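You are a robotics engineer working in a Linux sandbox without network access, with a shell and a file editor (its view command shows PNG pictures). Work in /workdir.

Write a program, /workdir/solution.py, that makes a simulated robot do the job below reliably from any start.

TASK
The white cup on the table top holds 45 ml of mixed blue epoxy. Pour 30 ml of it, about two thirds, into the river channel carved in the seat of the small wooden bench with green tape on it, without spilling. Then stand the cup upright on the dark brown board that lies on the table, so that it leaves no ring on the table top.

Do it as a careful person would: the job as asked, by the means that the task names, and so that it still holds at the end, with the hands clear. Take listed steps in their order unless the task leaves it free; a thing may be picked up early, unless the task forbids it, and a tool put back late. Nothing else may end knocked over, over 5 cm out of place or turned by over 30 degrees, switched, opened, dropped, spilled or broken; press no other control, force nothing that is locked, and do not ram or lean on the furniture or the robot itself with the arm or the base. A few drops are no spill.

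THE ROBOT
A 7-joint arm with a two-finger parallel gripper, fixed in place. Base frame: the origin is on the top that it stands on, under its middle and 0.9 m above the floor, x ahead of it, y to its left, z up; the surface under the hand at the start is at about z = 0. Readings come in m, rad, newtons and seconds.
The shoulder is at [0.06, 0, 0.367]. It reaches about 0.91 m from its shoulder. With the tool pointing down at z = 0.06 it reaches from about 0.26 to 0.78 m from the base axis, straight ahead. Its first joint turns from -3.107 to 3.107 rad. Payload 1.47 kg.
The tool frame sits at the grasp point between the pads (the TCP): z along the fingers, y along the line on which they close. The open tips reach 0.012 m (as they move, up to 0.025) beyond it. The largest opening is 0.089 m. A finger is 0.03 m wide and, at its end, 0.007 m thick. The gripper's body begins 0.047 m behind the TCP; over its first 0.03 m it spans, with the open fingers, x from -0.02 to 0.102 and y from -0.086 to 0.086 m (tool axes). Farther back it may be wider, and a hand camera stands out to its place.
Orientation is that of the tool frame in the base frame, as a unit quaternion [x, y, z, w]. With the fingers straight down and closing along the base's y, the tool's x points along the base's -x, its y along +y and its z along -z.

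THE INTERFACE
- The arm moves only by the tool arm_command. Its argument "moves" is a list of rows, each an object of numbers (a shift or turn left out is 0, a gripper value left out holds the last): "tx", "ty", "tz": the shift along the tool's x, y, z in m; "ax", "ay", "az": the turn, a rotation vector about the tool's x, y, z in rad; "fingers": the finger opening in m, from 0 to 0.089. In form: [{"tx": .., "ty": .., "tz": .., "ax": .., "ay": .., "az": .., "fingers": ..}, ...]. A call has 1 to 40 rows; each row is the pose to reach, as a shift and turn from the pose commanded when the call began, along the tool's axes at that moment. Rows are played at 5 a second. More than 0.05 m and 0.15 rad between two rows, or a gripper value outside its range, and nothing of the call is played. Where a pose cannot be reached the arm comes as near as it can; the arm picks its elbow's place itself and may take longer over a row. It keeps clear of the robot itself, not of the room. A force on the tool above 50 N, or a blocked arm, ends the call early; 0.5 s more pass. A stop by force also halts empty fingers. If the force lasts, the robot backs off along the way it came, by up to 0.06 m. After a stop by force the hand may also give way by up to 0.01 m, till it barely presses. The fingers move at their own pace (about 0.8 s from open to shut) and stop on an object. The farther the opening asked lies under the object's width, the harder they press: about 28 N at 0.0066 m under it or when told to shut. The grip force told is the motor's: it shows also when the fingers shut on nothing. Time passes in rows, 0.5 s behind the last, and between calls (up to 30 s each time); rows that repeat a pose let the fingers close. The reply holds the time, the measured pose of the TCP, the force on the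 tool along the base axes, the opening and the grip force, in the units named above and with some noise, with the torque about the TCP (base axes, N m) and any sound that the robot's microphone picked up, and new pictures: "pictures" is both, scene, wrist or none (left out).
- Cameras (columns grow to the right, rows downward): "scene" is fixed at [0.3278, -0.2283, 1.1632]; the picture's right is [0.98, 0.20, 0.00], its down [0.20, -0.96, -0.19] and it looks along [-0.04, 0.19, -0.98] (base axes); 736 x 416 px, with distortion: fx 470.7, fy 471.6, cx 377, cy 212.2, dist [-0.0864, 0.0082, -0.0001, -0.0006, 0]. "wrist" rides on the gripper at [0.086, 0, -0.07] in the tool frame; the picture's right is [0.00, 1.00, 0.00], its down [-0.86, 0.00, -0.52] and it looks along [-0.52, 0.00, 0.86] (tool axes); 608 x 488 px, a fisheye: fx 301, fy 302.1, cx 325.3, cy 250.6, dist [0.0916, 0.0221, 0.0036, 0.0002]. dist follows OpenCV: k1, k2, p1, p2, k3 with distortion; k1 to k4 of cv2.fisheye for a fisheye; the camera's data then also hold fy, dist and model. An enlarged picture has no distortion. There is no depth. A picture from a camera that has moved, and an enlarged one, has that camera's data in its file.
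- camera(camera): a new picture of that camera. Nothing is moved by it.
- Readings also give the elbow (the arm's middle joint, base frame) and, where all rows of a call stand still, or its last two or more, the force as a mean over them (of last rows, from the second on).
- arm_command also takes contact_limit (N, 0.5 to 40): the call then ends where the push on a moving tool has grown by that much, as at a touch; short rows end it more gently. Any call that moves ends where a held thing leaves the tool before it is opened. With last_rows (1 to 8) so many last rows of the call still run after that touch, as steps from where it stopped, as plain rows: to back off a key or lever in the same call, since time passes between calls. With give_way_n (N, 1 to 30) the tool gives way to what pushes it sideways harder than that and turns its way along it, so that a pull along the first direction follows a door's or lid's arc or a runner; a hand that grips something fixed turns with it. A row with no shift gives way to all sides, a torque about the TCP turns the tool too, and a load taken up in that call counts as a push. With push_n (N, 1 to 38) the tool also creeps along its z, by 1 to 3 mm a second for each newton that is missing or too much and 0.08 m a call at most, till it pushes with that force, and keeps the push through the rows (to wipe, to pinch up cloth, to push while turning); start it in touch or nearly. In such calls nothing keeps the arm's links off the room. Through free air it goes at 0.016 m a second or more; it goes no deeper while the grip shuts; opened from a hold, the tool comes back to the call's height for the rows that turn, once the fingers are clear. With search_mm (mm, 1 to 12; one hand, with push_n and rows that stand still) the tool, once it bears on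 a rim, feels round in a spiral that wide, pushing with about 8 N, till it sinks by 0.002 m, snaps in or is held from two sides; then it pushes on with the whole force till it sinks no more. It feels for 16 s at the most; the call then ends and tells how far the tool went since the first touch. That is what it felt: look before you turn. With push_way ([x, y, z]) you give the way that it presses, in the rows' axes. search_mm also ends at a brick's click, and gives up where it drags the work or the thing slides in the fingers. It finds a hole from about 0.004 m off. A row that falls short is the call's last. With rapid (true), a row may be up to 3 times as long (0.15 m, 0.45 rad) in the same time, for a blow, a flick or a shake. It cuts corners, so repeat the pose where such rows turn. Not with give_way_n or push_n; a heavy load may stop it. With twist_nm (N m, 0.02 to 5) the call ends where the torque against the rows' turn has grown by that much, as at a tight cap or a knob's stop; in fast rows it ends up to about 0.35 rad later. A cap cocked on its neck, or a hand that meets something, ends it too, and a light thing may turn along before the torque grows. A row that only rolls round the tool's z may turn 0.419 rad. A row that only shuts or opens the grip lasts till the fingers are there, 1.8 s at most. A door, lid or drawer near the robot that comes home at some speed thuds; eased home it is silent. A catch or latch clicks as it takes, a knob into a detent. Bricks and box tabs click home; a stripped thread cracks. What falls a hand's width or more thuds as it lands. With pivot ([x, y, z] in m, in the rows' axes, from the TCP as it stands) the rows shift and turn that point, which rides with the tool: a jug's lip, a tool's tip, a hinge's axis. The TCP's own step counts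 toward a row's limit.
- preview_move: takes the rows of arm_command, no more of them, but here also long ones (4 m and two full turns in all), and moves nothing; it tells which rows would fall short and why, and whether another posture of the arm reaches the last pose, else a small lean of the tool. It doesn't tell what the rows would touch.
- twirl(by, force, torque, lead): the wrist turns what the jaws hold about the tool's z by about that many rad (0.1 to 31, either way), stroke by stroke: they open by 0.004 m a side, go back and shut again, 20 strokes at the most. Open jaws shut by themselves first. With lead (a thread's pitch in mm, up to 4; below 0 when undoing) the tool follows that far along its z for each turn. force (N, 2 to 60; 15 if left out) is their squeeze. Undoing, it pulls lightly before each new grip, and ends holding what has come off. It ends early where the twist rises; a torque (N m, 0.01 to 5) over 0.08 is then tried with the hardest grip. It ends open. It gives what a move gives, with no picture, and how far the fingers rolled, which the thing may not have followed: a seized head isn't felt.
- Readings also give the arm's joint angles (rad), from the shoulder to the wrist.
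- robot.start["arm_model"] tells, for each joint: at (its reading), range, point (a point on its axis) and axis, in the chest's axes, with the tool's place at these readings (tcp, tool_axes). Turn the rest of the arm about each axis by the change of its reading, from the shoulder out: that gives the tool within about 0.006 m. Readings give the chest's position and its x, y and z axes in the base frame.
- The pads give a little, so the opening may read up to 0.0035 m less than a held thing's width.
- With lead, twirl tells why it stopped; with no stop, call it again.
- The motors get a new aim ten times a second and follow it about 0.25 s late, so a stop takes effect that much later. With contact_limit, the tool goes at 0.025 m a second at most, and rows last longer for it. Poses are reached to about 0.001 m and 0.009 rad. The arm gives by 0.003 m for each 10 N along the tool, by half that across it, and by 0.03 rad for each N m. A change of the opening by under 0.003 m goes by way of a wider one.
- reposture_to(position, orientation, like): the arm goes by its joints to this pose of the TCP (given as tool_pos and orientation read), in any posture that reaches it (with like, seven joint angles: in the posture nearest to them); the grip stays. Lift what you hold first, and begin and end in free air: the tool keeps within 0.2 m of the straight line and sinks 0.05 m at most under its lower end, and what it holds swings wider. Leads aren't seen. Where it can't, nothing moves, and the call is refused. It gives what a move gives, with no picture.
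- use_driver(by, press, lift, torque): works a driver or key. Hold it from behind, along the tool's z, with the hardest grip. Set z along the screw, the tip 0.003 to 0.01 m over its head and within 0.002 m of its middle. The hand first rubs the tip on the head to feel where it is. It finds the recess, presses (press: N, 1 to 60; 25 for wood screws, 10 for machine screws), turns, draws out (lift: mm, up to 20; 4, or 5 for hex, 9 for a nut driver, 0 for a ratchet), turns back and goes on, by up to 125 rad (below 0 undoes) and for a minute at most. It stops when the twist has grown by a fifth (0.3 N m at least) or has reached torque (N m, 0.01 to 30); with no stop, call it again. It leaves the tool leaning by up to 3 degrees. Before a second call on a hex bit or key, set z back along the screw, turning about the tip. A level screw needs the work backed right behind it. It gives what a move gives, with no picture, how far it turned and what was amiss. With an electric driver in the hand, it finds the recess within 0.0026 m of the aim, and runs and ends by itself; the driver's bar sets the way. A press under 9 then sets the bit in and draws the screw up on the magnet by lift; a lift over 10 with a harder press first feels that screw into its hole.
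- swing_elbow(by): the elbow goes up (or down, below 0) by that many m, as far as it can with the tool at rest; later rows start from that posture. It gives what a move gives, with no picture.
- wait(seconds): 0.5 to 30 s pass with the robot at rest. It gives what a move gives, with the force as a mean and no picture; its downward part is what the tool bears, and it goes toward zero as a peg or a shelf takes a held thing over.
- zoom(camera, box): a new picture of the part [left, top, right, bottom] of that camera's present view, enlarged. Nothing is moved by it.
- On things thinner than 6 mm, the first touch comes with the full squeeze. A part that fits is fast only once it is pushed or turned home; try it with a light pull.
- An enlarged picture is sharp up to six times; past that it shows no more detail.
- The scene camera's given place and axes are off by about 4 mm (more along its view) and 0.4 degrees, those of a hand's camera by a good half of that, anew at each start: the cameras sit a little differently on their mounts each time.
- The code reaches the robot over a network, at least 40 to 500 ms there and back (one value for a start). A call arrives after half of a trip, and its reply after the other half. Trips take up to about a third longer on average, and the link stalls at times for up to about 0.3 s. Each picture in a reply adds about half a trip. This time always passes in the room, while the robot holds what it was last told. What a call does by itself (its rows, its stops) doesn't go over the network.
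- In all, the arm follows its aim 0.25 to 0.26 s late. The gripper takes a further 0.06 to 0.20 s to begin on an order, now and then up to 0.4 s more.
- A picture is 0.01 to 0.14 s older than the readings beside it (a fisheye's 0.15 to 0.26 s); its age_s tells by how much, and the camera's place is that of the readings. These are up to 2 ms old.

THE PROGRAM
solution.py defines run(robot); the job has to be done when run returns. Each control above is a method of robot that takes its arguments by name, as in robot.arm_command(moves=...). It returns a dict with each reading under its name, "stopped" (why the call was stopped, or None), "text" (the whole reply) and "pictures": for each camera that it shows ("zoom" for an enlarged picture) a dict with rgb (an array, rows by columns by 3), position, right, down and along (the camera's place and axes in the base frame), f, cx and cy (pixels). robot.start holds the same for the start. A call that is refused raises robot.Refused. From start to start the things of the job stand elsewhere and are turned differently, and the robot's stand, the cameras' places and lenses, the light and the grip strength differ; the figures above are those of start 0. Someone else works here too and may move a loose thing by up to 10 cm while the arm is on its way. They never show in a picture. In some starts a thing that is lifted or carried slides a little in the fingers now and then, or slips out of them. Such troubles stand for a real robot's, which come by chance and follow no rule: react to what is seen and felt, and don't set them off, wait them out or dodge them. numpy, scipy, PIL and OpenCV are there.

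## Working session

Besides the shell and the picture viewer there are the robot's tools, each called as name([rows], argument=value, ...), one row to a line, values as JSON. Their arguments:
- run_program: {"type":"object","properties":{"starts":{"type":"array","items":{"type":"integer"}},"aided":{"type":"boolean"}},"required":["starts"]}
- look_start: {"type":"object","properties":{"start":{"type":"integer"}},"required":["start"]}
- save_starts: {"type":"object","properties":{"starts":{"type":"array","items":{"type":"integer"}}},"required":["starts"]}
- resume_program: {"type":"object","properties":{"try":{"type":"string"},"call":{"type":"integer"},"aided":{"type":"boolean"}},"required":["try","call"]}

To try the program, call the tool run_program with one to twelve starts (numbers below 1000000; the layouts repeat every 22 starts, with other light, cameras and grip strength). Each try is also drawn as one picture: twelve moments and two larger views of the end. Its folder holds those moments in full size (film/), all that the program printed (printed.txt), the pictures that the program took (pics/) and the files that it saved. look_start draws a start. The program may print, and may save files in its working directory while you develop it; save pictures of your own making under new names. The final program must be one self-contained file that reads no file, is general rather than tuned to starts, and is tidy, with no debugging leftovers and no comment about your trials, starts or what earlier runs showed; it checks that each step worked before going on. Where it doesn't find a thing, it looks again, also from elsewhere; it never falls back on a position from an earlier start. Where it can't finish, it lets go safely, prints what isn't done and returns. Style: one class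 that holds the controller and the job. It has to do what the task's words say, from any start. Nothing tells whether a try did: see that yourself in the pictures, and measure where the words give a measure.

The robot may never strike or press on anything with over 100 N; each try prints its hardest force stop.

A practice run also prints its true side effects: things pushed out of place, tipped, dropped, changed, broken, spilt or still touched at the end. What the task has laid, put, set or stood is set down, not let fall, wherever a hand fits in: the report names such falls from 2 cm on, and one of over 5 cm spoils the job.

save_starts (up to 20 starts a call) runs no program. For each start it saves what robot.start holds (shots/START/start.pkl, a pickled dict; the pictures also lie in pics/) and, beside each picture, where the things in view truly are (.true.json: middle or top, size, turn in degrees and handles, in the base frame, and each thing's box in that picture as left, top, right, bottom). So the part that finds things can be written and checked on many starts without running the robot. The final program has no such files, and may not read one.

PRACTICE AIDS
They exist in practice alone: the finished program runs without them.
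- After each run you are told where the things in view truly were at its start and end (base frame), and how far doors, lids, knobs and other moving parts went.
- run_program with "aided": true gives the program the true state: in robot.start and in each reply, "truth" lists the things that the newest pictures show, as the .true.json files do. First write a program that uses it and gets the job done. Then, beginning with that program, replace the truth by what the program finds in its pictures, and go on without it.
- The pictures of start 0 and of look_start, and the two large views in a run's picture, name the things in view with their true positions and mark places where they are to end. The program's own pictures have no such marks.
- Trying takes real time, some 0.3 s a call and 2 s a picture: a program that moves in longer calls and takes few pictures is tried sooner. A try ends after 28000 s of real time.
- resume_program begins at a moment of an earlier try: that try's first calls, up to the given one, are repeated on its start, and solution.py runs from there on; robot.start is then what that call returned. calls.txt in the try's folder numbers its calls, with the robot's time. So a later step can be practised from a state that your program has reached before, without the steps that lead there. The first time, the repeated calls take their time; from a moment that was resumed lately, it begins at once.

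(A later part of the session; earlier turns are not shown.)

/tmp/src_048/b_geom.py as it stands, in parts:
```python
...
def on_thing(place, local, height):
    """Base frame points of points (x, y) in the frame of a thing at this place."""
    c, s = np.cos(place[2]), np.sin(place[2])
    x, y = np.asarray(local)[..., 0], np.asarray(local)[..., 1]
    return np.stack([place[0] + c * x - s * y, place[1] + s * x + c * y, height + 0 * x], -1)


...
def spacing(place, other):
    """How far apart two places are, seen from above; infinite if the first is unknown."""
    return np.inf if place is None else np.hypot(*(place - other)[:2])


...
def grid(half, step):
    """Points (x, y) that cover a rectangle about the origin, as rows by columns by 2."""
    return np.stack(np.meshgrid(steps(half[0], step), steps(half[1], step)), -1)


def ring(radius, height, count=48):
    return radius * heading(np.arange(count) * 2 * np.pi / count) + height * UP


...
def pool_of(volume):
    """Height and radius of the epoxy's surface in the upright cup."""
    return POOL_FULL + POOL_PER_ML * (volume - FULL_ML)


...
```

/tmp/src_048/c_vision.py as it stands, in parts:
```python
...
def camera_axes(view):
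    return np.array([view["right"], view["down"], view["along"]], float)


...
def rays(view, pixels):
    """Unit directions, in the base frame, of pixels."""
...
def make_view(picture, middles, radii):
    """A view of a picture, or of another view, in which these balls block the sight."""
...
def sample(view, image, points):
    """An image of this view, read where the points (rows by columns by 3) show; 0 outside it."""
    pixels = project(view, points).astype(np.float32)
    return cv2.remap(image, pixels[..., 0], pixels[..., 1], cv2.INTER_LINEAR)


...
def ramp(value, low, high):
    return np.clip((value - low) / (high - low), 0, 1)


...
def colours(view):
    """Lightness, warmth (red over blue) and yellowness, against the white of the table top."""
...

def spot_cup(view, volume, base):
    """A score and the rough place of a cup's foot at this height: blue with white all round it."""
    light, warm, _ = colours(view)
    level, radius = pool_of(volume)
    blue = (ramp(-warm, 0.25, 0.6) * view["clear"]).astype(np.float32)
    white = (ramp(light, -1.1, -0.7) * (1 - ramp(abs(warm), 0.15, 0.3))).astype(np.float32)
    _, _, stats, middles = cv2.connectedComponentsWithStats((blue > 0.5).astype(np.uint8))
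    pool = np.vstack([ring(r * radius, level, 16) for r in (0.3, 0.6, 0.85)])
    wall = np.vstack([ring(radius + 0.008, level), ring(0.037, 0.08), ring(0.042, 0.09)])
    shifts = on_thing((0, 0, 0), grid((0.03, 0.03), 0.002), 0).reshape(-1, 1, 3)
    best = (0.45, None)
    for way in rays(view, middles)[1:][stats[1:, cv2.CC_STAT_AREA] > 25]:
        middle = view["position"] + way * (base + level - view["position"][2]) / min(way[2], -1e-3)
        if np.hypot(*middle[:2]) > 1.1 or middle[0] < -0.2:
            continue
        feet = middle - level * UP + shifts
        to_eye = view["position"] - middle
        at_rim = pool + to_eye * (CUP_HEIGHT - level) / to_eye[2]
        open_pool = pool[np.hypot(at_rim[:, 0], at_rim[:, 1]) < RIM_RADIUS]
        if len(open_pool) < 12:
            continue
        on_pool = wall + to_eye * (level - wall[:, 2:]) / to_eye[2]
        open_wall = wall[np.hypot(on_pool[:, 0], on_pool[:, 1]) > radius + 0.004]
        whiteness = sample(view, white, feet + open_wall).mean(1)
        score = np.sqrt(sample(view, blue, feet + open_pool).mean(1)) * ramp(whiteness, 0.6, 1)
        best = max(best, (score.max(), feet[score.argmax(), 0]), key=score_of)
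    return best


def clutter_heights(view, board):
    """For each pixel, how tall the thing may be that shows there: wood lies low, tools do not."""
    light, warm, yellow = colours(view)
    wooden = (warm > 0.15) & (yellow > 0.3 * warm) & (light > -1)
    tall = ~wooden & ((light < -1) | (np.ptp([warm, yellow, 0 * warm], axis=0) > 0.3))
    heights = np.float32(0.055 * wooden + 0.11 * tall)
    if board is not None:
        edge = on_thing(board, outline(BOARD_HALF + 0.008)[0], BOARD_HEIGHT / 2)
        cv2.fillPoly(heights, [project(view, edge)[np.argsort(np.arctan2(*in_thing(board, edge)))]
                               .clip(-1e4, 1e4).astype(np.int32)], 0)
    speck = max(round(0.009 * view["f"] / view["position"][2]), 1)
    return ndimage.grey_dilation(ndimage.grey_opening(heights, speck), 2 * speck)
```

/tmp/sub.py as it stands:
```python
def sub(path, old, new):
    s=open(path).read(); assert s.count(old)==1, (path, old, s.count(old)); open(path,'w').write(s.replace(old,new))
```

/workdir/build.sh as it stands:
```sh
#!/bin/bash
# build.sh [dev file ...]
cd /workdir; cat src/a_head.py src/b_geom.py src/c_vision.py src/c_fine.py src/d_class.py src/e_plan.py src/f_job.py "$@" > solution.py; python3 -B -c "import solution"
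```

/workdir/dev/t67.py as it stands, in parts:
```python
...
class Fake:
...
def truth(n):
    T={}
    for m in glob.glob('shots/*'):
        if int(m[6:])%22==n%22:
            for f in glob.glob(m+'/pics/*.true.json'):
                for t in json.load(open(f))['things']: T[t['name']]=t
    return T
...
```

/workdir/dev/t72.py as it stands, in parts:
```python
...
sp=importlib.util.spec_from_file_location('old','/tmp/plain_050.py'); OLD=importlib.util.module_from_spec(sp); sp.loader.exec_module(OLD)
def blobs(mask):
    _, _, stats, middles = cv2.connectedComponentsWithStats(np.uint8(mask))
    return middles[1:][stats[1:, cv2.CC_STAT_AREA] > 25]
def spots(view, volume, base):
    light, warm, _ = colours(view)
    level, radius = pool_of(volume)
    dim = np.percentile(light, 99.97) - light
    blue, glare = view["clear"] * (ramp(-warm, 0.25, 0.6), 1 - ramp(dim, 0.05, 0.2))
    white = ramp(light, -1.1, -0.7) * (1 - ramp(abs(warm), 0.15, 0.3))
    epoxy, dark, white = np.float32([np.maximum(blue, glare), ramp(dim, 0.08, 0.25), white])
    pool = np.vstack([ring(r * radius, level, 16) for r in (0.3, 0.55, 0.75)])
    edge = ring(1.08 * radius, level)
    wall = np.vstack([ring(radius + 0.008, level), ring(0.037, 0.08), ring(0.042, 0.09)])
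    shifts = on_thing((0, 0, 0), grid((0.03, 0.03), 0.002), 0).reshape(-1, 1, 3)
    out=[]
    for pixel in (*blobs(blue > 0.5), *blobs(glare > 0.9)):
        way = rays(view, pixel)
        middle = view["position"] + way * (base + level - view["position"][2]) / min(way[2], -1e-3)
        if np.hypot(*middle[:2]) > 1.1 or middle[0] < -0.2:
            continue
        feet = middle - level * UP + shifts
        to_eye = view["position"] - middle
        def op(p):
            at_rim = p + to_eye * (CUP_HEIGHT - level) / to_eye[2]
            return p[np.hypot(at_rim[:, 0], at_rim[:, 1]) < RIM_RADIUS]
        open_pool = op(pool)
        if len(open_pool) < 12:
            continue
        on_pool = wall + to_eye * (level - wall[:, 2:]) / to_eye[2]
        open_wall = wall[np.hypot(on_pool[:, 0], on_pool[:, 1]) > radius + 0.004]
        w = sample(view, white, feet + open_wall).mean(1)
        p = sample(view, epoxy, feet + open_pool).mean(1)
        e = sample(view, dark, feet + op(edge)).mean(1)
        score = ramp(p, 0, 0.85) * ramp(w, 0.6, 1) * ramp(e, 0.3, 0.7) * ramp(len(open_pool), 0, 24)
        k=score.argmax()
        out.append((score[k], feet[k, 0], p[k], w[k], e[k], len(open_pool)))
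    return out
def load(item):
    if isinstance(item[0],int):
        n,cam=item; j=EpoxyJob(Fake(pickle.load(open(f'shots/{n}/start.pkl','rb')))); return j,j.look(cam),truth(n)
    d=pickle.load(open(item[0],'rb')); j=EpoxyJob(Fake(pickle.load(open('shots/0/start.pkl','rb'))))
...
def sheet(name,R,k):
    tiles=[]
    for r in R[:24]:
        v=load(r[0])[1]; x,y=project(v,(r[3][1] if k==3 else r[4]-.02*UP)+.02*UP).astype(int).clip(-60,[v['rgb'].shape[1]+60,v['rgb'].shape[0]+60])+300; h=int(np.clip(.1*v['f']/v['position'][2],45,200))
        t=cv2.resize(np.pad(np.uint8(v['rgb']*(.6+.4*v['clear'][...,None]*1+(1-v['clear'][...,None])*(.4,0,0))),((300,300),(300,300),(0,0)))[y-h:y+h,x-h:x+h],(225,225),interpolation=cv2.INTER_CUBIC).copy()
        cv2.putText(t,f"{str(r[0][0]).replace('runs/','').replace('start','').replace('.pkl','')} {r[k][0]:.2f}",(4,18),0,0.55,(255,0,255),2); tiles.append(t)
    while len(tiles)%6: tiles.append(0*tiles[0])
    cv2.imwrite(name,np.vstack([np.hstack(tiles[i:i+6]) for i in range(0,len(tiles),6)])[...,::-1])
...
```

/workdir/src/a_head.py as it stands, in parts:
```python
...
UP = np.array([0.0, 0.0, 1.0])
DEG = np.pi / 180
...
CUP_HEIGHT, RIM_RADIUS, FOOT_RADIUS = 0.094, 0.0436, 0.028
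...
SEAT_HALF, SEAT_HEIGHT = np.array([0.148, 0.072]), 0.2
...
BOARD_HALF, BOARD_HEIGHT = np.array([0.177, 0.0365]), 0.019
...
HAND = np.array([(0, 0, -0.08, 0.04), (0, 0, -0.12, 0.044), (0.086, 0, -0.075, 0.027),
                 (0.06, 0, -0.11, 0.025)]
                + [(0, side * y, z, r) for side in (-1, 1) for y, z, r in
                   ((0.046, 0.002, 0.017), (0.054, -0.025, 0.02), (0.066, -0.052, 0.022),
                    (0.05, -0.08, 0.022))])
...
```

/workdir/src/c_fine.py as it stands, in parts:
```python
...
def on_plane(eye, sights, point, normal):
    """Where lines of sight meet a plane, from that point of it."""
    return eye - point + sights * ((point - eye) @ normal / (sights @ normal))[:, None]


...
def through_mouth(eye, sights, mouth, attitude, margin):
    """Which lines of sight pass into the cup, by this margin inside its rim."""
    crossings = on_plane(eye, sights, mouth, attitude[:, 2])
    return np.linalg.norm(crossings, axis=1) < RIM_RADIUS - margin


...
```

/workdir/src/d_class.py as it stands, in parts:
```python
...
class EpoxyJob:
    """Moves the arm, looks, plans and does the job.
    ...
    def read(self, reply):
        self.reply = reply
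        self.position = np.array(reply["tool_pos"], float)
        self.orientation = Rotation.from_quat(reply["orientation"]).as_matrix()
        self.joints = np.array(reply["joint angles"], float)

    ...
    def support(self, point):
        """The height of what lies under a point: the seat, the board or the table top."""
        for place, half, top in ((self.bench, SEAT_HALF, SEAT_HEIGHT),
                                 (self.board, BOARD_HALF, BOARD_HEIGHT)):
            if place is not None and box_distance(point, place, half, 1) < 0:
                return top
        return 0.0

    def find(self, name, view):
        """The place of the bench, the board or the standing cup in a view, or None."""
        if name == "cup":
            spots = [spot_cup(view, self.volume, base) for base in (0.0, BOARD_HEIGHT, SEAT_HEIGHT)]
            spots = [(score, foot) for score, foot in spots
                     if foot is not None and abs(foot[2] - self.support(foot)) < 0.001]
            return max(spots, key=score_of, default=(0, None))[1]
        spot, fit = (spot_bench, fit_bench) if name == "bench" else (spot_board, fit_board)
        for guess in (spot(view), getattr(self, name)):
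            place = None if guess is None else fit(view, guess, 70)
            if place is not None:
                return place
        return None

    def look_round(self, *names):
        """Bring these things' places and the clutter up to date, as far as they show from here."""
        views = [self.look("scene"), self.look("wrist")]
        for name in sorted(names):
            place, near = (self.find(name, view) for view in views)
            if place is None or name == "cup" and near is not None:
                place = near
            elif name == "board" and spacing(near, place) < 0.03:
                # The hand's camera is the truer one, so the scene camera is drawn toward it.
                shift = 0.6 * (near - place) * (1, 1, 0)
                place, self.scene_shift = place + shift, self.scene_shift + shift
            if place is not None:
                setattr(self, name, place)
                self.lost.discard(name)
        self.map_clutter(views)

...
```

View /workdir/out/cupfalse.png

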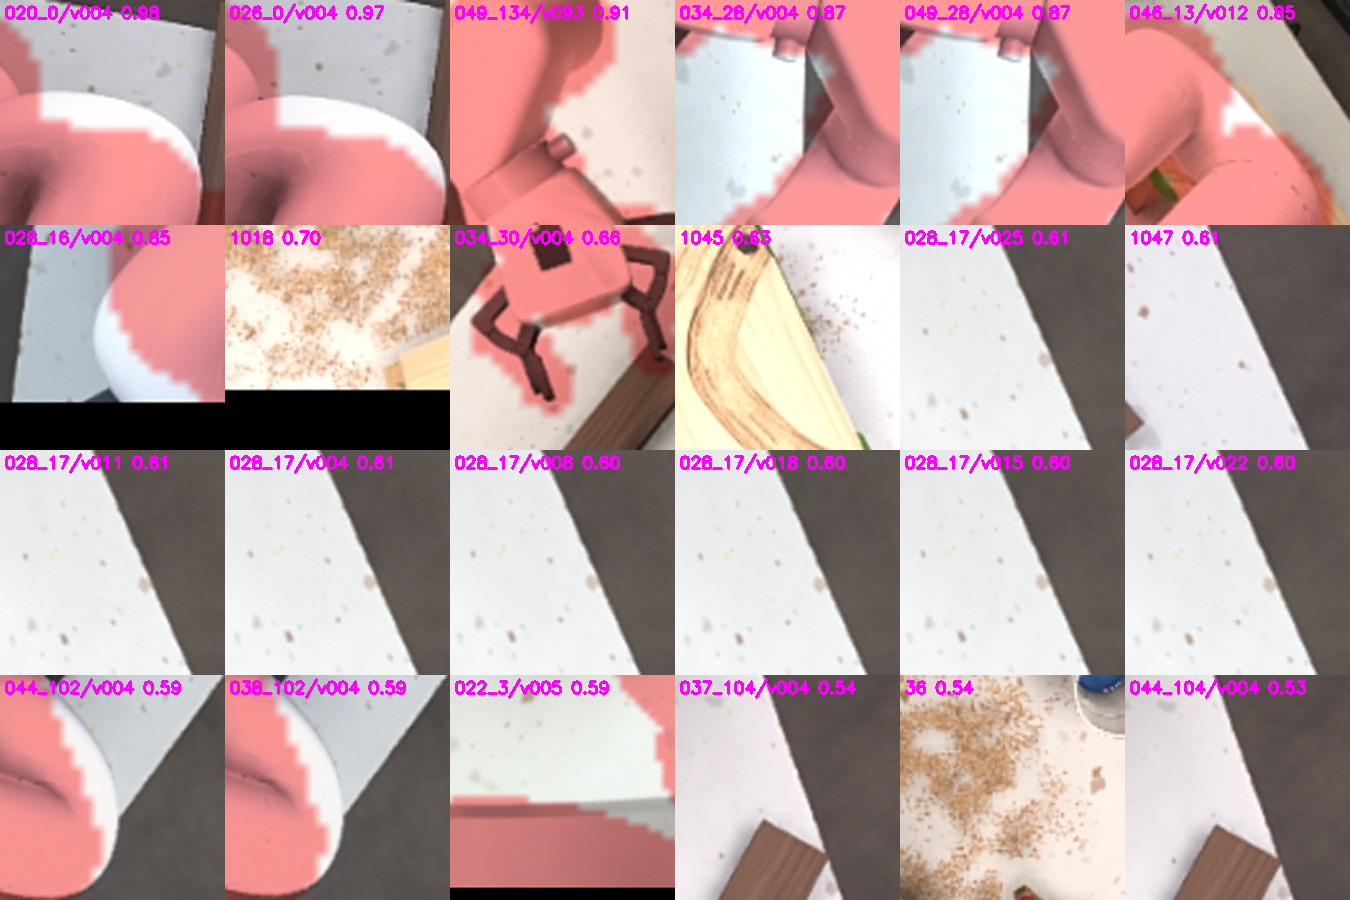

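View /workdir/out/cupweak.png

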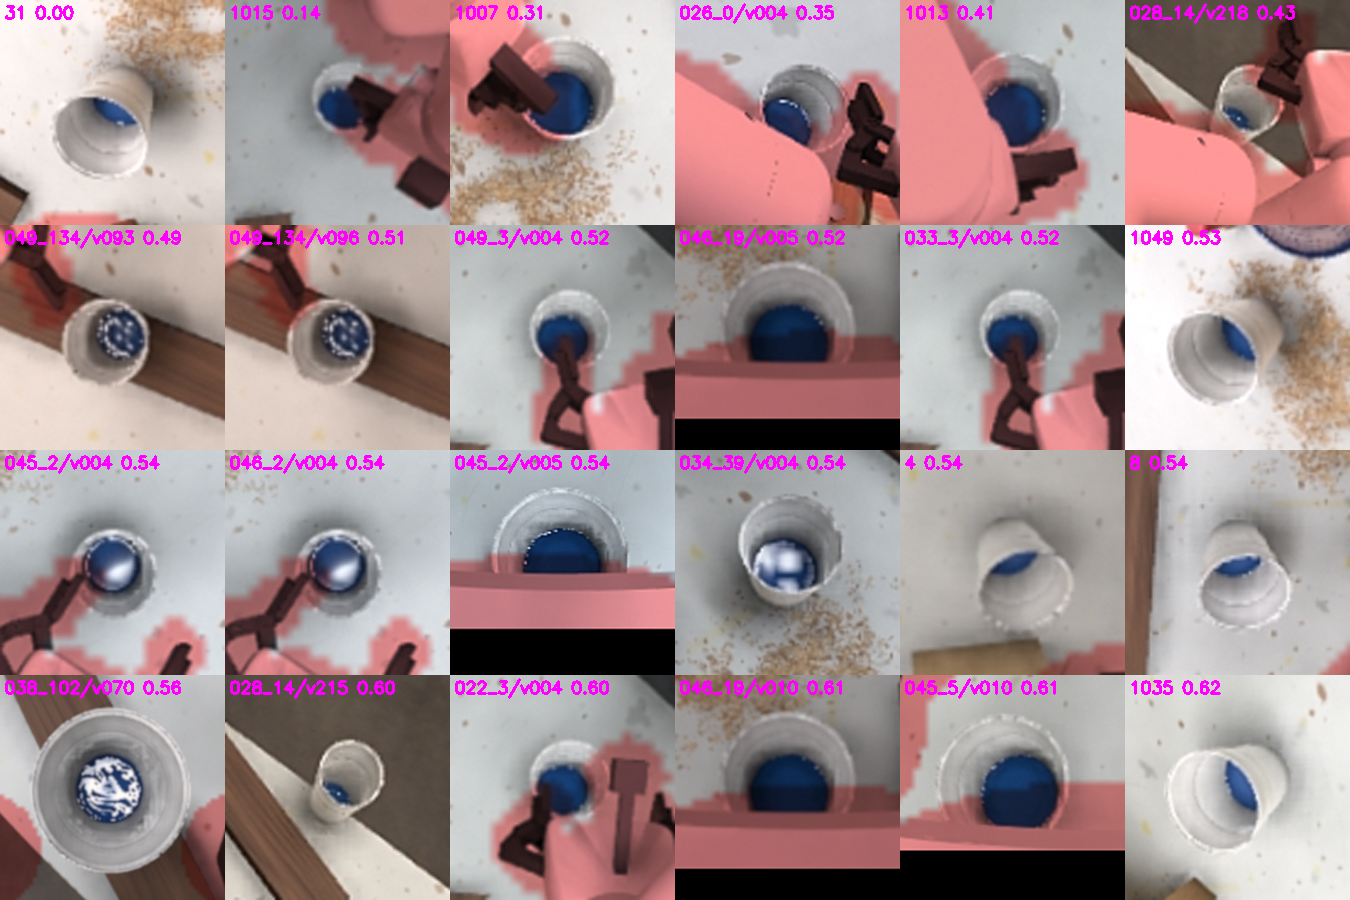

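```bash
cd /workdir; cat > /tmp/e1.py <<'E'
import sys; sys.path.insert(0,'/tmp')
from sub import sub
s=open('src/c_vision.py').read()
a=s.index('def spot_cup'); b=s.index('def clutter_heights')
s=s[:a]+'''def blobs(mask):
    """The middles of a mask's patches, without the specks."""
    _, _, stats, middles = cv2.connectedComponentsWithStats(np.uint8(mask))
    return middles[1:][stats[1:, cv2.CC_STAT_AREA] > 25]


def spot_cups(view, volume, base):
    """Scores and rough places of what may be the foot of a cup at this height.

    The epoxy is blue, or glares where it mirrors a lamp. All round it lies the shaded white wall.
    """
    light, warm, _ = colours(view)
    dim = np.percentile(light, 99.97) - light
    blue, glare = np.float32(view["clear"] * (ramp(-warm, 0.25, 0.6), 1 - ramp(dim, 0.05, 0.2)))
    white = np.float32(ramp(light, -1.1, -0.7) * (1 - ramp(abs(warm), 0.15, 0.3)))
    shade = np.float32(ramp(dim, 0.08, 0.2))
    level, radius = pool_of(volume)
    pool = np.vstack([ring(r * radius, level, 16) for r in (0.3, 0.55, 0.8)])
    wall = np.vstack([ring(radius + 0.008, level), ring(0.037, 0.08), ring(0.042, 0.09)])
    shifts = on_thing((0, 0, 0), grid((0.03, 0.03), 0.002), 0).reshape(-1, 1, 3)
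    for pixel in (*blobs(blue > 0.5), *blobs(glare > 0.9)):
        way = rays(view, pixel)
        middle = view["position"] + way * (base + level - view["position"][2]) / min(way[2], -1e-3)
        feet, eye = middle - level * UP + shifts, view["position"] - middle + level * UP
        open_pool, open_edge = (
            points[through_mouth(eye, points - eye, CUP_HEIGHT * UP, np.eye(3), 0)]
            for points in (pool, ring(1.08 * radius, level)))
        if np.hypot(*middle[:2]) > 1.1 or middle[0] < -0.2 or len(open_pool) < 12:
            continue
        beside = np.linalg.norm(on_plane(eye, wall - eye, level * UP, UP), axis=1) > radius + 0.004
        blueness, glaring, shaded, whiteness = (
            sample(view, image, feet + points).mean(1) for image, points in
            ((blue, open_pool), (glare, open_pool), (shade, open_edge), (white, wall[beside])))
        filled = np.maximum(np.sqrt(blueness),
                            ramp(blueness + glaring, 0.4, 0.75) * ramp(shaded, 0.7, 0.95))
        score = filled * ramp(whiteness, 0.6, 1)
        yield score.max(), feet[score > score.max() - 0.005, 0].mean(0)


'''+s[b:]
open('src/c_vision.py','w').write(s)
sub('src/d_class.py','''            spots = [spot_cup(view, self.volume, base) for base in (0.0, BOARD_HEIGHT, SEAT_HEIGHT)]
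            spots = [(score, foot) for score, foot in spots
                     if foot is not None and abs(foot[2] - self.support(foot)) < 0.001]
''','''            # A poor likeness will do only near the place where the cup is known to have stood.
            spots = [(score, foot) for base in (0.0, BOARD_HEIGHT, SEAT_HEIGHT)
                     for score, foot in spot_cups(view, self.volume, base)
                     if abs(base - self.support(foot)) < 0.001
                     and score > (0.45 if spacing(self.cup, foot) < 0.15 else 0.72)]
''')
sub('src/d_class.py','''if place is None or name == "cup" and near is not None:''','''if place is None or name == "cup" and spacing(near, place) < 0.06:''')
E
python /tmp/e1.py; ./build.sh; cat > dev/t73.py <<'E'
import sys; sys.path.insert(0,'dev'); sys.path.insert(0,'.')
from t72 import *
import t72
_load=t72.load
def load(item):
    if not str(item[0]).endswith('.json'): return _load(item)
    p=json.load(open(item[0])); p['rgb']=cv2.imread(item[0][:-4]+'png')[...,::-1].copy()
    j=EpoxyJob(Fake(pickle.load(open('shots/0/start.pkl','rb'))))
    R=camera_axes(p).T@np.array([(0,1,0),(-.8552,0,-.5183),(-.5183,0,.8552)]); t=np.array(p['position'])-R@(.086,0,-.07)
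    return j,make_view(p,t+HAND[:,:3]@R.T,HAND[:,3]),truth(int(item[0].split('/')[1].split('start')[1]))
t72.load=load
def one(item):
    j,v,T=load(item); c=np.array(T['mixing cup']['centre'])
    j.bench=np.r_[T['model bench']['centre'][:2],T['model bench']['yaw']*DEG]; j.board=np.r_[T['walnut offcut']['centre'][:2],(T['walnut offcut']['yaw']+90)*DEG]
    t=time.time()
    o=[s for b in (0,BOARD_HEIGHT,SEAT_HEIGHT) for s in spot_cups(v,j.volume,b) if abs(b-j.support(s[1]))<.001]; t=time.time()-t
    z=(0,c*np.nan)
    old=max([s for b in (0,BOARD_HEIGHT) for s in [OLD.spot_cup(v,j.volume,b)] if s[1] is not None and abs(s[1][2]-j.support(s[1]))<.001 and spacing(s[1],c)<.05],key=score_of,default=z)
    return (item,item[1],max([s for s in o if spacing(s[1],c)<.05],key=score_of,default=z),max([s for s in o if spacing(s[1],c)>=.05],key=score_of,default=z),c,t,old)
if __name__=='__main__':
    items=[(n,c) for n in sorted(int(m[6:]) for m in glob.glob('shots/*')) for c in ('scene','wrist')]
    items+=[o for o in pickle.load(open('/tmp/t71.pkl','rb')) if o[2]<.42 and o[4]<3]
    items+=[(f,'wrist') for f in sorted(glob.glob('runs/050_start139/pics/*wrist.json'))]
    with Pool(2) as p: R=p.map(one,items,4)
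    pickle.dump(R,open('/tmp/t73.pkl','wb'))
    f=lambda s,c: f'{s[0]:.2f} d{spacing(s[1],c)*1000:.0f}'
    print('time',np.percentile([r[5] for r in R],(50,90,100)),len(R),'found old',sum(r[6][0]>0 for r in R),'new',[int(sum(r[2][0]>t for r in R)) for t in (.45,.6,.72,.8)])
    for cam in ('scene','wrist'): print(cam,'err new',np.percentile([spacing(r[2][1],r[4])*1000 for r in R if r[2][0]>.45 and r[1]==cam],(50,90,99,100)).round(1),'old',np.percentile([spacing(r[6][1],r[4])*1000 for r in R if r[6][0]>.45 and r[1]==cam],(50,90,99,100)).round(1))
    W=[r for r in sorted(R,key=lambda r:r[2][0]) if r[1]=='scene' and isinstance(r[0][0],int) and r[2][0]<.85 or r[6][0]>0 and r[2][0]<.55]
    print('TRUE weak'); [print(' ',*r[0][:4],f(r[2],r[4]),f'old {r[6][0]:.2f}') for r in W[:60]]
    F=sorted(R,key=lambda r:-r[3][0])[:24]
    print('FALSE strong'); [print(' ',*r[0][:4],f(r[3],r[4]),r[3][1].round(2),f'true {r[2][0]:.2f}') for r in F]
    sheet('out/cupfalse.png',F,3)
E
export OMP_NUM_THREADS=1 OPENBLAS_NUM_THREADS=1; time python dev/t73.py
```

```text
multiprocessing.pool.RemoteTraceback: 
"""
Traceback (most recent call last):
  File "/workdir/dev/t73.py", line 16, in one
    o=[s for b in (0,BOARD_HEIGHT,SEAT_HEIGHT) for s in spot_cups(v,j.volume,b) if abs(b-j.support(s[1]))<.001]; t=time.time()-t
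                                                        ~~~~~~~~~^^^^^^^^^^^^^^
  File "/workdir/solution.py", line 578, in spot_cups
    blueness, glaring, shaded, whiteness = (
    ^^^^^^^^^^^^^^^^^^^^^^^^^^^^^^^^^^^^
  File "/workdir/solution.py", line 579, in <genexpr>
    sample(view, image, feet + points).mean(1) for image, points in
    ~~~~~~^^^^^^^^^^^^^^^^^^^^^^^^^^^^
  File "/workdir/solution.py", line 436, in sample
    return cv2.remap(image, pixels[..., 0], pixels[..., 1], cv2.INTER_LINEAR)
           ~~~~~~~~~^^^^^^^^^^^^^^^^^^^^^^^^^^^^^^^^^^^^^^^^^^^^^^^^^^^^^^^^^
cv2.error: OpenCV(4.12.0) /io/opencv/modules/imgproc/src/imgwarp.cpp:1703: error: (-215:Assertion failed) !_map1.empty() in function 'remap'

"""

The above exception was the direct cause of the following exception:

Traceback (most recent call last):
  File "/workdir/dev/t73.py", line 24, in <module>
    with Pool(2) as p: R=p.map(one,items,4)
                         ~~~~~^^^^^^^^^^^^^
cv2.error: OpenCV(4.12.0) /io/opencv/modules/imgproc/src/imgwarp.cpp:1703: error: (-215:Assertion failed) !_map1.empty() in function 'remap'


real	6m11.451s
user	9m35.738s
sys	0m47.315s
```

View /workdir/out/cupfalse.png

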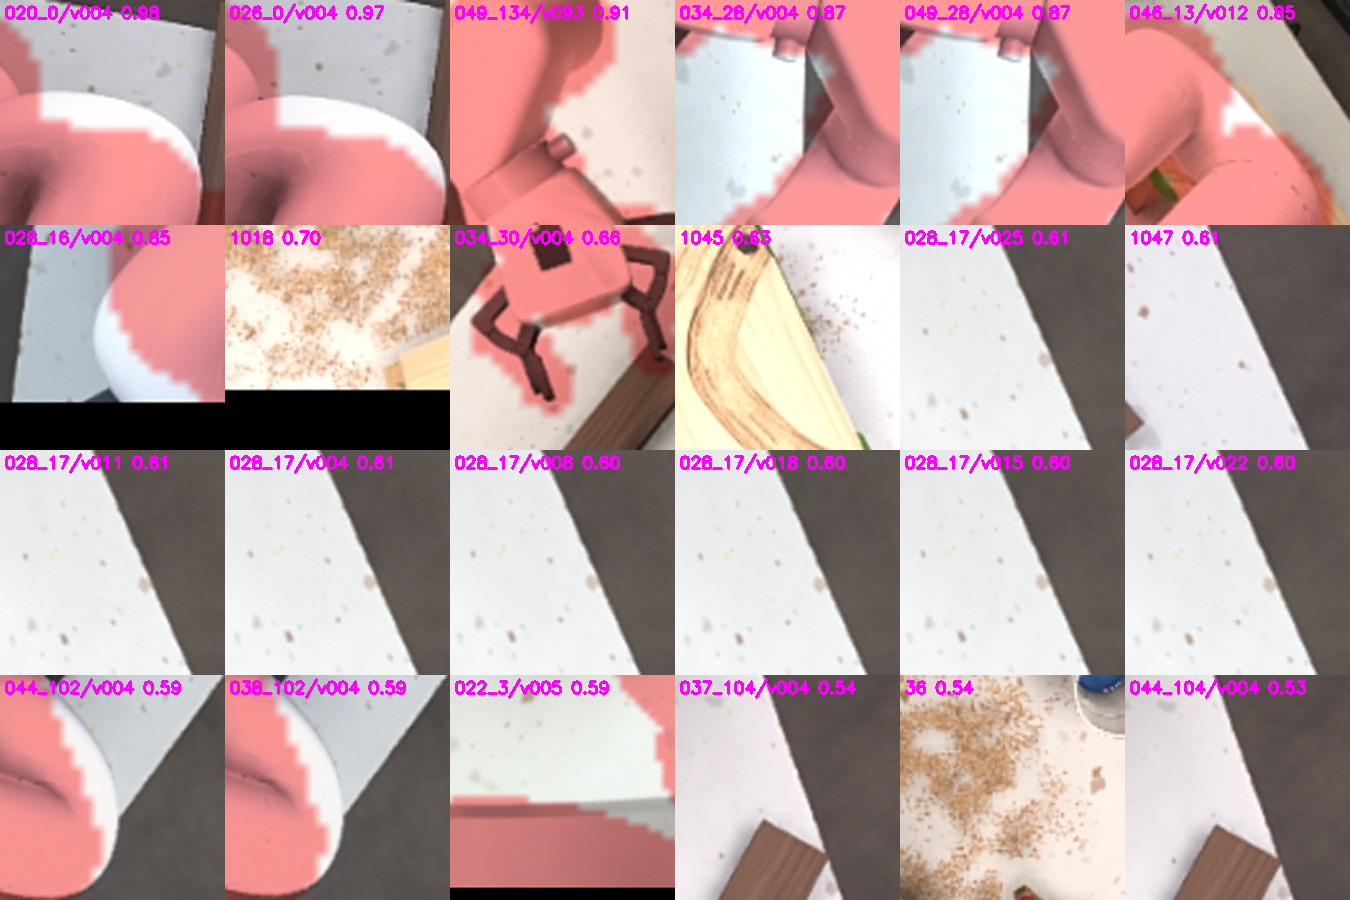

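```bash
cd /workdir; cat > /tmp/e2.py <<'E'
import sys; sys.path.insert(0,'/tmp')
from sub import sub
sub('src/c_vision.py','''    light, warm, _ = colours(view)
    dim =''','''    if view["position"][2] < base + CUP_HEIGHT + 0.04:
        return
    light, warm, _ = colours(view)
    dim =''')
sub('src/c_vision.py','''        if np.hypot(*middle[:2]) > 1.1 or middle[0] < -0.2 or len(open_pool) < 12:
            continue
        beside = np.linalg.norm(on_plane(eye, wall - eye, level * UP, UP), axis=1) > radius + 0.004
''','''        beside = np.linalg.norm(on_plane(eye, wall - eye, level * UP, UP), axis=1) > radius + 0.004
        in_sight = min(len(open_pool), len(open_edge), beside.sum())
        if np.hypot(*middle[:2]) > 1.1 or middle[0] < -0.2 or in_sight < 12:
            continue
''')
E
python /tmp/e2.py; ./build.sh; export OMP_NUM_THREADS=1 OPENBLAS_NUM_THREADS=1; time python dev/t73.py
```

```text
time [0.42563736 0.69445999 2.68088984] 844 found old 713 new [731, 723, 708, 692]
scene err new [ 5.8 11.3 17.4 20.9] old [ 5.7 12.5 17.9 22.6]
wrist err new [ 3.3 12.3 13.9 14.5] old [ 3.7 10.8 16.5 21.4]
TRUE weak
  8 wrist 0.00 dnan old 0.95
  31 wrist 0.00 dnan old 0.89
  1015 scene 0.17 d25 old 0.00
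  1007 scene 0.40 d25 old 0.00
  runs/026_start0/v004.pkl scene 0.35 45 0.51 d9 old 0.50
  runs/038_start102/v070.pkl wrist 0.17 15 0.51 d1 old 0.56
  1013 scene 0.57 d14 old 0.53
  1045 scene 0.67 d10 old 0.66
  29 scene 0.80 d6 old 0.70
FALSE strong
  runs/050_start139/pics/054_wrist.json wrist 0.97 d841 [ 0.07 -0.55 -0.  ] true 0.00
  runs/050_start139/pics/078_wrist.json wrist 0.97 d840 [ 0.07 -0.55 -0.  ] true 0.00
  runs/050_start139/pics/040_wrist.json wrist 0.96 d823 [ 0.08 -0.54 -0.  ] true 0.00
  runs/050_start139/pics/036_wrist.json wrist 0.88 d849 [ 0.07 -0.56 -0.  ] true 0.00
  runs/050_start139/pics/030_wrist.json wrist 0.88 d848 [ 0.07 -0.56 -0.  ] true 0.00
  runs/050_start139/pics/012_wrist.json wrist 0.86 d892 [ 0.01 -0.59 -0.  ] true 0.00
  runs/050_start139/pics/006_wrist.json wrist 0.85 d892 [ 0.01 -0.59 -0.  ] true 0.00
  runs/050_start139/pics/074_wrist.json wrist 0.67 d897 [ 0.02 -0.6  -0.  ] true 0.00
  1016 wrist 0.67 d462 [ 0.22 -0.1   0.  ] true 0.00
  runs/050_start139/pics/068_wrist.json wrist 0.66 d897 [ 0.02 -0.6  -0.  ] true 0.00
  runs/050_start139/pics/016_wrist.json wrist 0.65 d881 [ 0.05 -0.59 -0.  ] true 0.00
  runs/050_start139/pics/026_wrist.json wrist 0.65 d895 [ 0.02 -0.6  -0.  ] true 0.00
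  29 scene 0.62 d944 [-0.15 -0.57 -0.  ] true 0.80
  1033 wrist 0.60 d376 [ 0.23 -0.09  0.  ] true 0.00
  1048 wrist 0.59 d238 [ 0.66 -0.11  0.  ] true 1.00
  runs/050_start139/pics/064_wrist.json wrist 0.58 d815 [ 0.08 -0.53 -0.  ] true 0.00
  1000 wrist 0.58 d155 [ 0.66 -0.11  0.  ] true 1.00
  139 scene 0.58 d420 [ 0.11  0.63 -0.  ] true 1.00
  runs/020_start0/v004.pkl scene 0.35 45 0.54 d490 [ 0.17  0.27 -0.  ] true 0.00
  runs/050_start139/pics/050_wrist.json wrist 0.51 d824 [ 0.08 -0.54 -0.  ] true 0.00
  1045 scene 0.50 d570 [ 0.23 -0.09 -0.  ] true 0.67
  runs/020_start25/v007.pkl wrist 0.12 45 0.49 d72 [0.23 0.06 0.  ] true 1.00
  6 wrist 0.43 d146 [0.36 0.11 0.  ] true 1.00
  runs/049_start134/v093.pkl scene 0.35 15 0.40 d350 [ 0.46 -0.45 -0.  ] true 0.61
real	5m7.490s
user	8m48.890s
sys	0m46.872s
```

View /workdir/out/cupfalse.png

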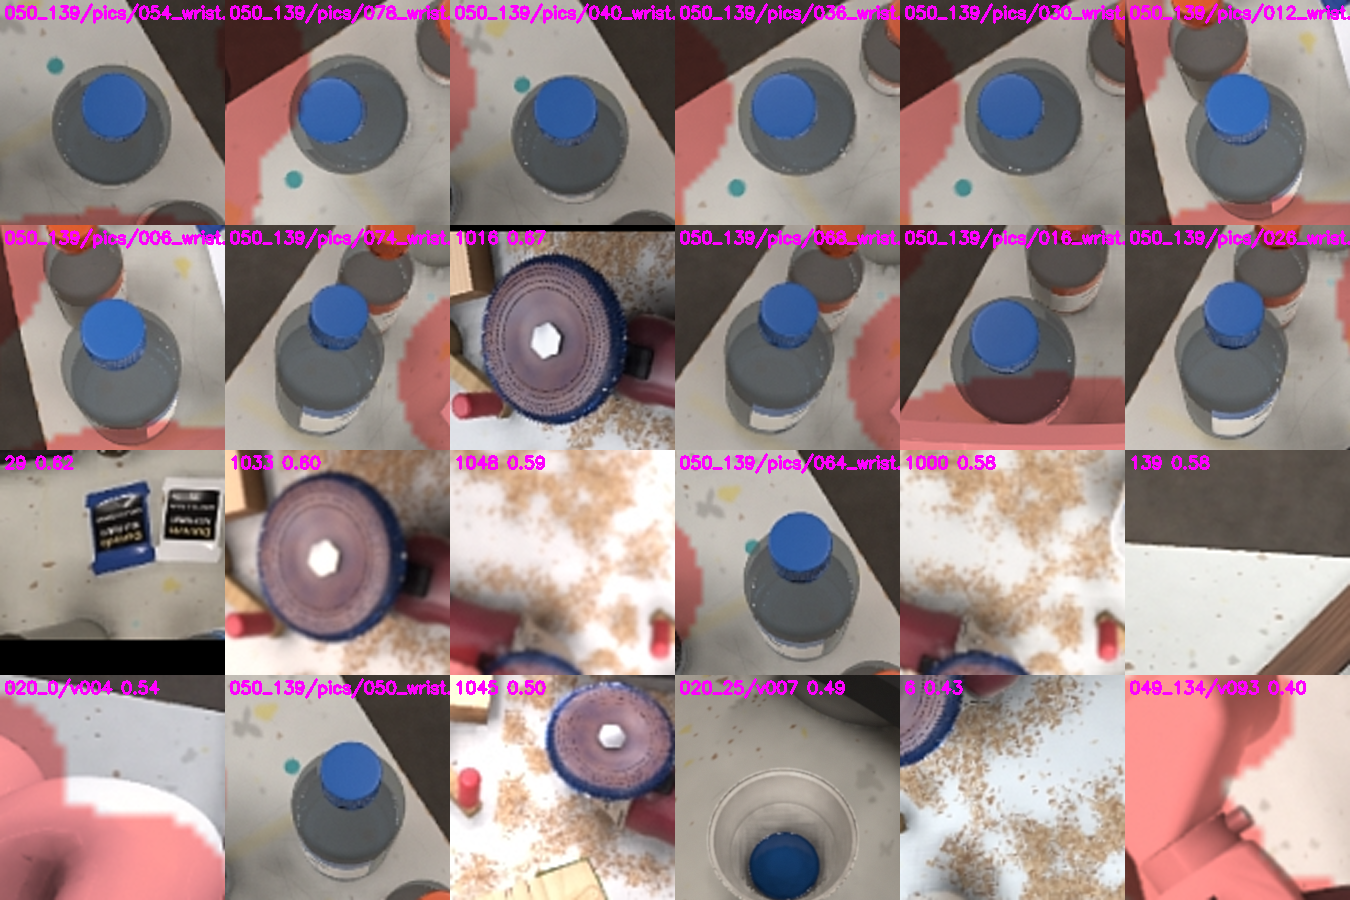

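```bash
cd /workdir; cat > dev/t74.py <<'E'
import sys; sys.path.insert(0,'dev'); sys.path.insert(0,'.')
from t73 import *
def one(r):
    j,v,T=load(r[0]); light,warm,_=colours(v); o=[]
    for k in (2,3):
        if r[k][0]>.45:
            f=r[k][1]; level,radius=pool_of(j.volume); eye=v['position']-f
            wall=np.vstack([ring(0.037, 0.08), ring(0.042, 0.09)]); pool = np.vstack([ring(r * radius, level, 16) for r in (0.3, 0.55, 0.8)])
            wall=wall[np.linalg.norm(on_plane(eye, wall - eye, level * UP, UP), axis=1) > radius + 0.004]
            L=sample(v,light,(f+wall)[None])[0]
            o.append((k,r[0][0],r[1],r[k][0],L.mean(),np.median(L),int(through_mouth(eye, pool - eye, CUP_HEIGHT * UP, np.eye(3), 0).sum())))
    return o
if __name__=='__main__':
    with Pool(2) as p: O=sum(p.map(one,pickle.load(open('/tmp/t73.pkl','rb')),8),[])
    for cam in ('scene','wrist'): print(cam,np.percentile([o[4:6] for o in O if o[0]==2 and o[2]==cam],(0,1,5,20,50),axis=0).round(2).T)
    f=lambda o:print(o[1],o[2],np.round(o[3:],2))
    for o in sorted([o for o in O if o[0]==2],key=lambda o:o[5])[:14]: f(o)
    print('FALSE')
    for o in O:
        if o[0]==3: f(o)
E
export OMP_NUM_THREADS=1 OPENBLAS_NUM_THREADS=1; time python dev/t74.py
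```

```text
scene [[-0.5  -0.38 -0.26 -0.17 -0.11]
 [-0.36 -0.34 -0.25 -0.17 -0.09]]
wrist [[-0.3  -0.28 -0.24 -0.18 -0.1 ]
 [-0.31 -0.29 -0.24 -0.15 -0.07]]
runs/020_start6/v056.pkl scene [ 0.82 -0.38 -0.36 44.  ]
runs/020_start6/v059.pkl scene [ 0.75 -0.35 -0.35 44.  ]
runs/020_start14/v027.pkl scene [ 0.59 -0.41 -0.34 48.  ]
runs/028_start14/v218.pkl scene [ 0.63 -0.5  -0.33 17.  ]
runs/028_start14/v215.pkl scene [ 0.92 -0.37 -0.31 17.  ]
runs/034_start19/v063.pkl wrist [ 0.77 -0.28 -0.31 48.  ]
runs/046_start19/v103.pkl wrist [ 0.81 -0.27 -0.3  48.  ]
runs/033_start2/v063.pkl wrist [ 0.96 -0.28 -0.3  48.  ]
runs/028_start12/v007.pkl wrist [ 1.   -0.26 -0.29 43.  ]
runs/037_start100/v007.pkl wrist [ 0.98 -0.28 -0.29 45.  ]
runs/023_start12/v007.pkl wrist [ 0.96 -0.3  -0.29 44.  ]
runs/020_start14/v030.pkl scene [ 0.89 -0.29 -0.29 48.  ]
runs/023_start12/v337.pkl wrist [ 0.98 -0.22 -0.28 30.  ]
runs/025_start12/v007.pkl wrist [ 0.98 -0.29 -0.28 44.  ]
FALSE
29 scene [ 0.62 -0.23 -0.12 13.  ]
139 scene [ 0.58 -0.68 -0.8  18.  ]
1000 wrist [ 0.58 -0.3  -0.23 20.  ]
1016 wrist [ 0.67 -0.65 -0.6  16.  ]
1033 wrist [ 0.6  -0.47 -0.44 18.  ]
1045 scene [ 0.5   0.17  0.05 24.  ]
1048 wrist [ 0.59 -0.34 -0.28 14.  ]
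runs/020_start0/v004.pkl scene [ 0.54  0.2   0.19 36.  ]
runs/020_start25/v007.pkl wrist [ 0.49 -0.19 -0.1  21.  ]
runs/050_start139/pics/006_wrist.json wrist [ 0.85 -0.44 -0.46 48.  ]
runs/050_start139/pics/012_wrist.json wrist [ 0.86 -0.44 -0.45 48.  ]
runs/050_start139/pics/016_wrist.json wrist [ 0.65 -0.54 -0.56 48.  ]
runs/050_start139/pics/026_wrist.json wrist [ 0.65 -0.38 -0.42 44.  ]
runs/050_start139/pics/030_wrist.json wrist [ 0.88 -0.36 -0.44 48.  ]
runs/050_start139/pics/036_wrist.json wrist [ 0.88 -0.36 -0.44 48.  ]
runs/050_start139/pics/040_wrist.json wrist [ 9.6e-01 -1.5e-01  1.0e-02  4.8e+01]
runs/050_start139/pics/050_wrist.json wrist [ 5.1e-01 -2.4e-01  3.0e-02  4.8e+01]
runs/050_start139/pics/054_wrist.json wrist [ 0.97 -0.32 -0.16 48.  ]
runs/050_start139/pics/064_wrist.json wrist [ 0.58 -0.11  0.05 47.  ]
runs/050_start139/pics/068_wrist.json wrist [ 0.66 -0.4  -0.4  44.  ]
runs/050_start139/pics/074_wrist.json wrist [ 0.67 -0.4  -0.4  44.  ]
runs/050_start139/pics/078_wrist.json wrist [ 0.97 -0.25 -0.11 48.  ]
real	0m37.565s
user	1m5.291s
sys	0m7.917s
```

```bash
cd /workdir; cat > dev/t74.py <<'E'
import sys; sys.path.insert(0,'dev'); sys.path.insert(0,'.')
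from t73 import *
np.set_printoptions(suppress=True)
def one(r):
    j,v,T=load(r[0]); light,warm,_=colours(v); o=[]
    for k in (2,3):
        if r[k][0]>.45:
            f=r[k][1]; level,radius=pool_of(j.volume); eye=v['position']-f
            wall=ring(radius+.008,level); pool = np.vstack([ring(r * radius, level, 16) for r in (0.3, 0.55, 0.8)])
            L=sample(v,light,(f+wall)[None])[0]; P=sample(v,light,(f+pool)[None])[0]; B=sample(v,warm,(f+pool)[None])[0]<-.42
            if B.sum()>4: o.append((k,r[0][0],r[1],r[k][0],np.median(P[B]),np.median(L)-np.median(P[B]),np.median(L),B.sum()))
    return o
if __name__=='__main__':
    with Pool(2) as p: O=sum(p.map(one,pickle.load(open('/tmp/t73.pkl','rb')),8),[])
    for cam in ('scene','wrist'): print(cam,np.percentile([o[4:7] for o in O if o[0]==2 and o[2]==cam],(0,1,5,20,50,95,99,100),axis=0).round(2).T)
    f=lambda o:print(o[1],o[2],np.round(o[3:],2))
    for o in sorted([o for o in O if o[0]==2],key=lambda o:-o[4])[:14]: f(o)
    print('FALSE')
    for o in O:
        if o[0]==3: f(o)
E
export OMP_NUM_THREADS=1 OPENBLAS_NUM_THREADS=1; time python dev/t74.py
```

```text
scene [[-1.85 -1.41 -1.27 -1.16 -1.07 -0.73 -0.62  0.02]
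 [ 0.25  0.27  0.43  0.64  0.82  1.07  1.11  1.48]
 [-0.59 -0.53 -0.44 -0.34 -0.26 -0.09 -0.01  0.58]]
wrist [[-1.87 -1.58 -1.39 -1.22 -1.1  -0.88 -0.66 -0.57]
 [ 0.18  0.48  0.55  0.71  0.81  1.05  1.18  1.27]
 [-0.73 -0.65 -0.55 -0.4  -0.27 -0.1  -0.06  0.02]]
1045 scene [ 0.67  0.02  0.56  0.58 22.  ]
1031 wrist [ 1.   -0.57  0.18 -0.39  6.  ]
1008 scene [ 0.86 -0.58  0.33 -0.25 12.  ]
1013 wrist [ 1.   -0.6   0.56 -0.04 13.  ]
1050 wrist [ 0.76 -0.61  0.25 -0.36  6.  ]
1 wrist [ 1.   -0.62  0.54 -0.07 18.  ]
27 scene [ 1.   -0.62  0.45 -0.18 19.  ]
1006 scene [ 1.   -0.63  0.28 -0.35 17.  ]
1057 wrist [ 1.   -0.64  0.47 -0.17  8.  ]
2 scene [ 1.   -0.64  0.47 -0.17 22.  ]
runs/026_start0/v005.pkl wrist [ 1.   -0.65  0.48 -0.17  5.  ]
22 wrist [ 1.   -0.67  0.47 -0.19 25.  ]
runs/033_start2/v004.pkl scene [ 0.99 -0.69  0.42 -0.27 20.  ]
runs/045_start14/v009.pkl scene [ 0.92 -0.69  0.33 -0.35 14.  ]
FALSE
29 scene [ 0.62 -0.97  0.72 -0.25 29.  ]
1045 scene [ 0.5  -0.45  0.52  0.07 13.  ]
runs/050_start139/pics/006_wrist.json wrist [ 0.85 -0.65  0.04 -0.61 47.  ]
runs/050_start139/pics/012_wrist.json wrist [ 0.86 -0.65  0.04 -0.61 47.  ]
runs/050_start139/pics/016_wrist.json wrist [ 0.65 -0.51 -0.03 -0.54 44.  ]
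runs/050_start139/pics/026_wrist.json wrist [ 0.65 -0.62  0.09 -0.53 32.  ]
runs/050_start139/pics/030_wrist.json wrist [ 0.88 -0.55 -0.02 -0.57 42.  ]
runs/050_start139/pics/036_wrist.json wrist [ 0.88 -0.56 -0.03 -0.59 42.  ]
runs/050_start139/pics/040_wrist.json wrist [ 0.96 -0.6  -0.04 -0.64 48.  ]
runs/050_start139/pics/050_wrist.json wrist [ 0.51 -0.6  -0.   -0.6  36.  ]
runs/050_start139/pics/054_wrist.json wrist [ 0.97 -0.6  -0.06 -0.66 43.  ]
runs/050_start139/pics/064_wrist.json wrist [ 0.58 -0.63  0.01 -0.62 36.  ]
runs/050_start139/pics/068_wrist.json wrist [ 0.66 -0.66  0.08 -0.58 32.  ]
runs/050_start139/pics/074_wrist.json wrist [ 0.67 -0.66  0.08 -0.58 32.  ]
runs/050_start139/pics/078_wrist.json wrist [ 0.97 -0.56 -0.02 -0.58 42.  ]
real	0m39.597s
user	1m9.307s
sys	0m7.864s
```

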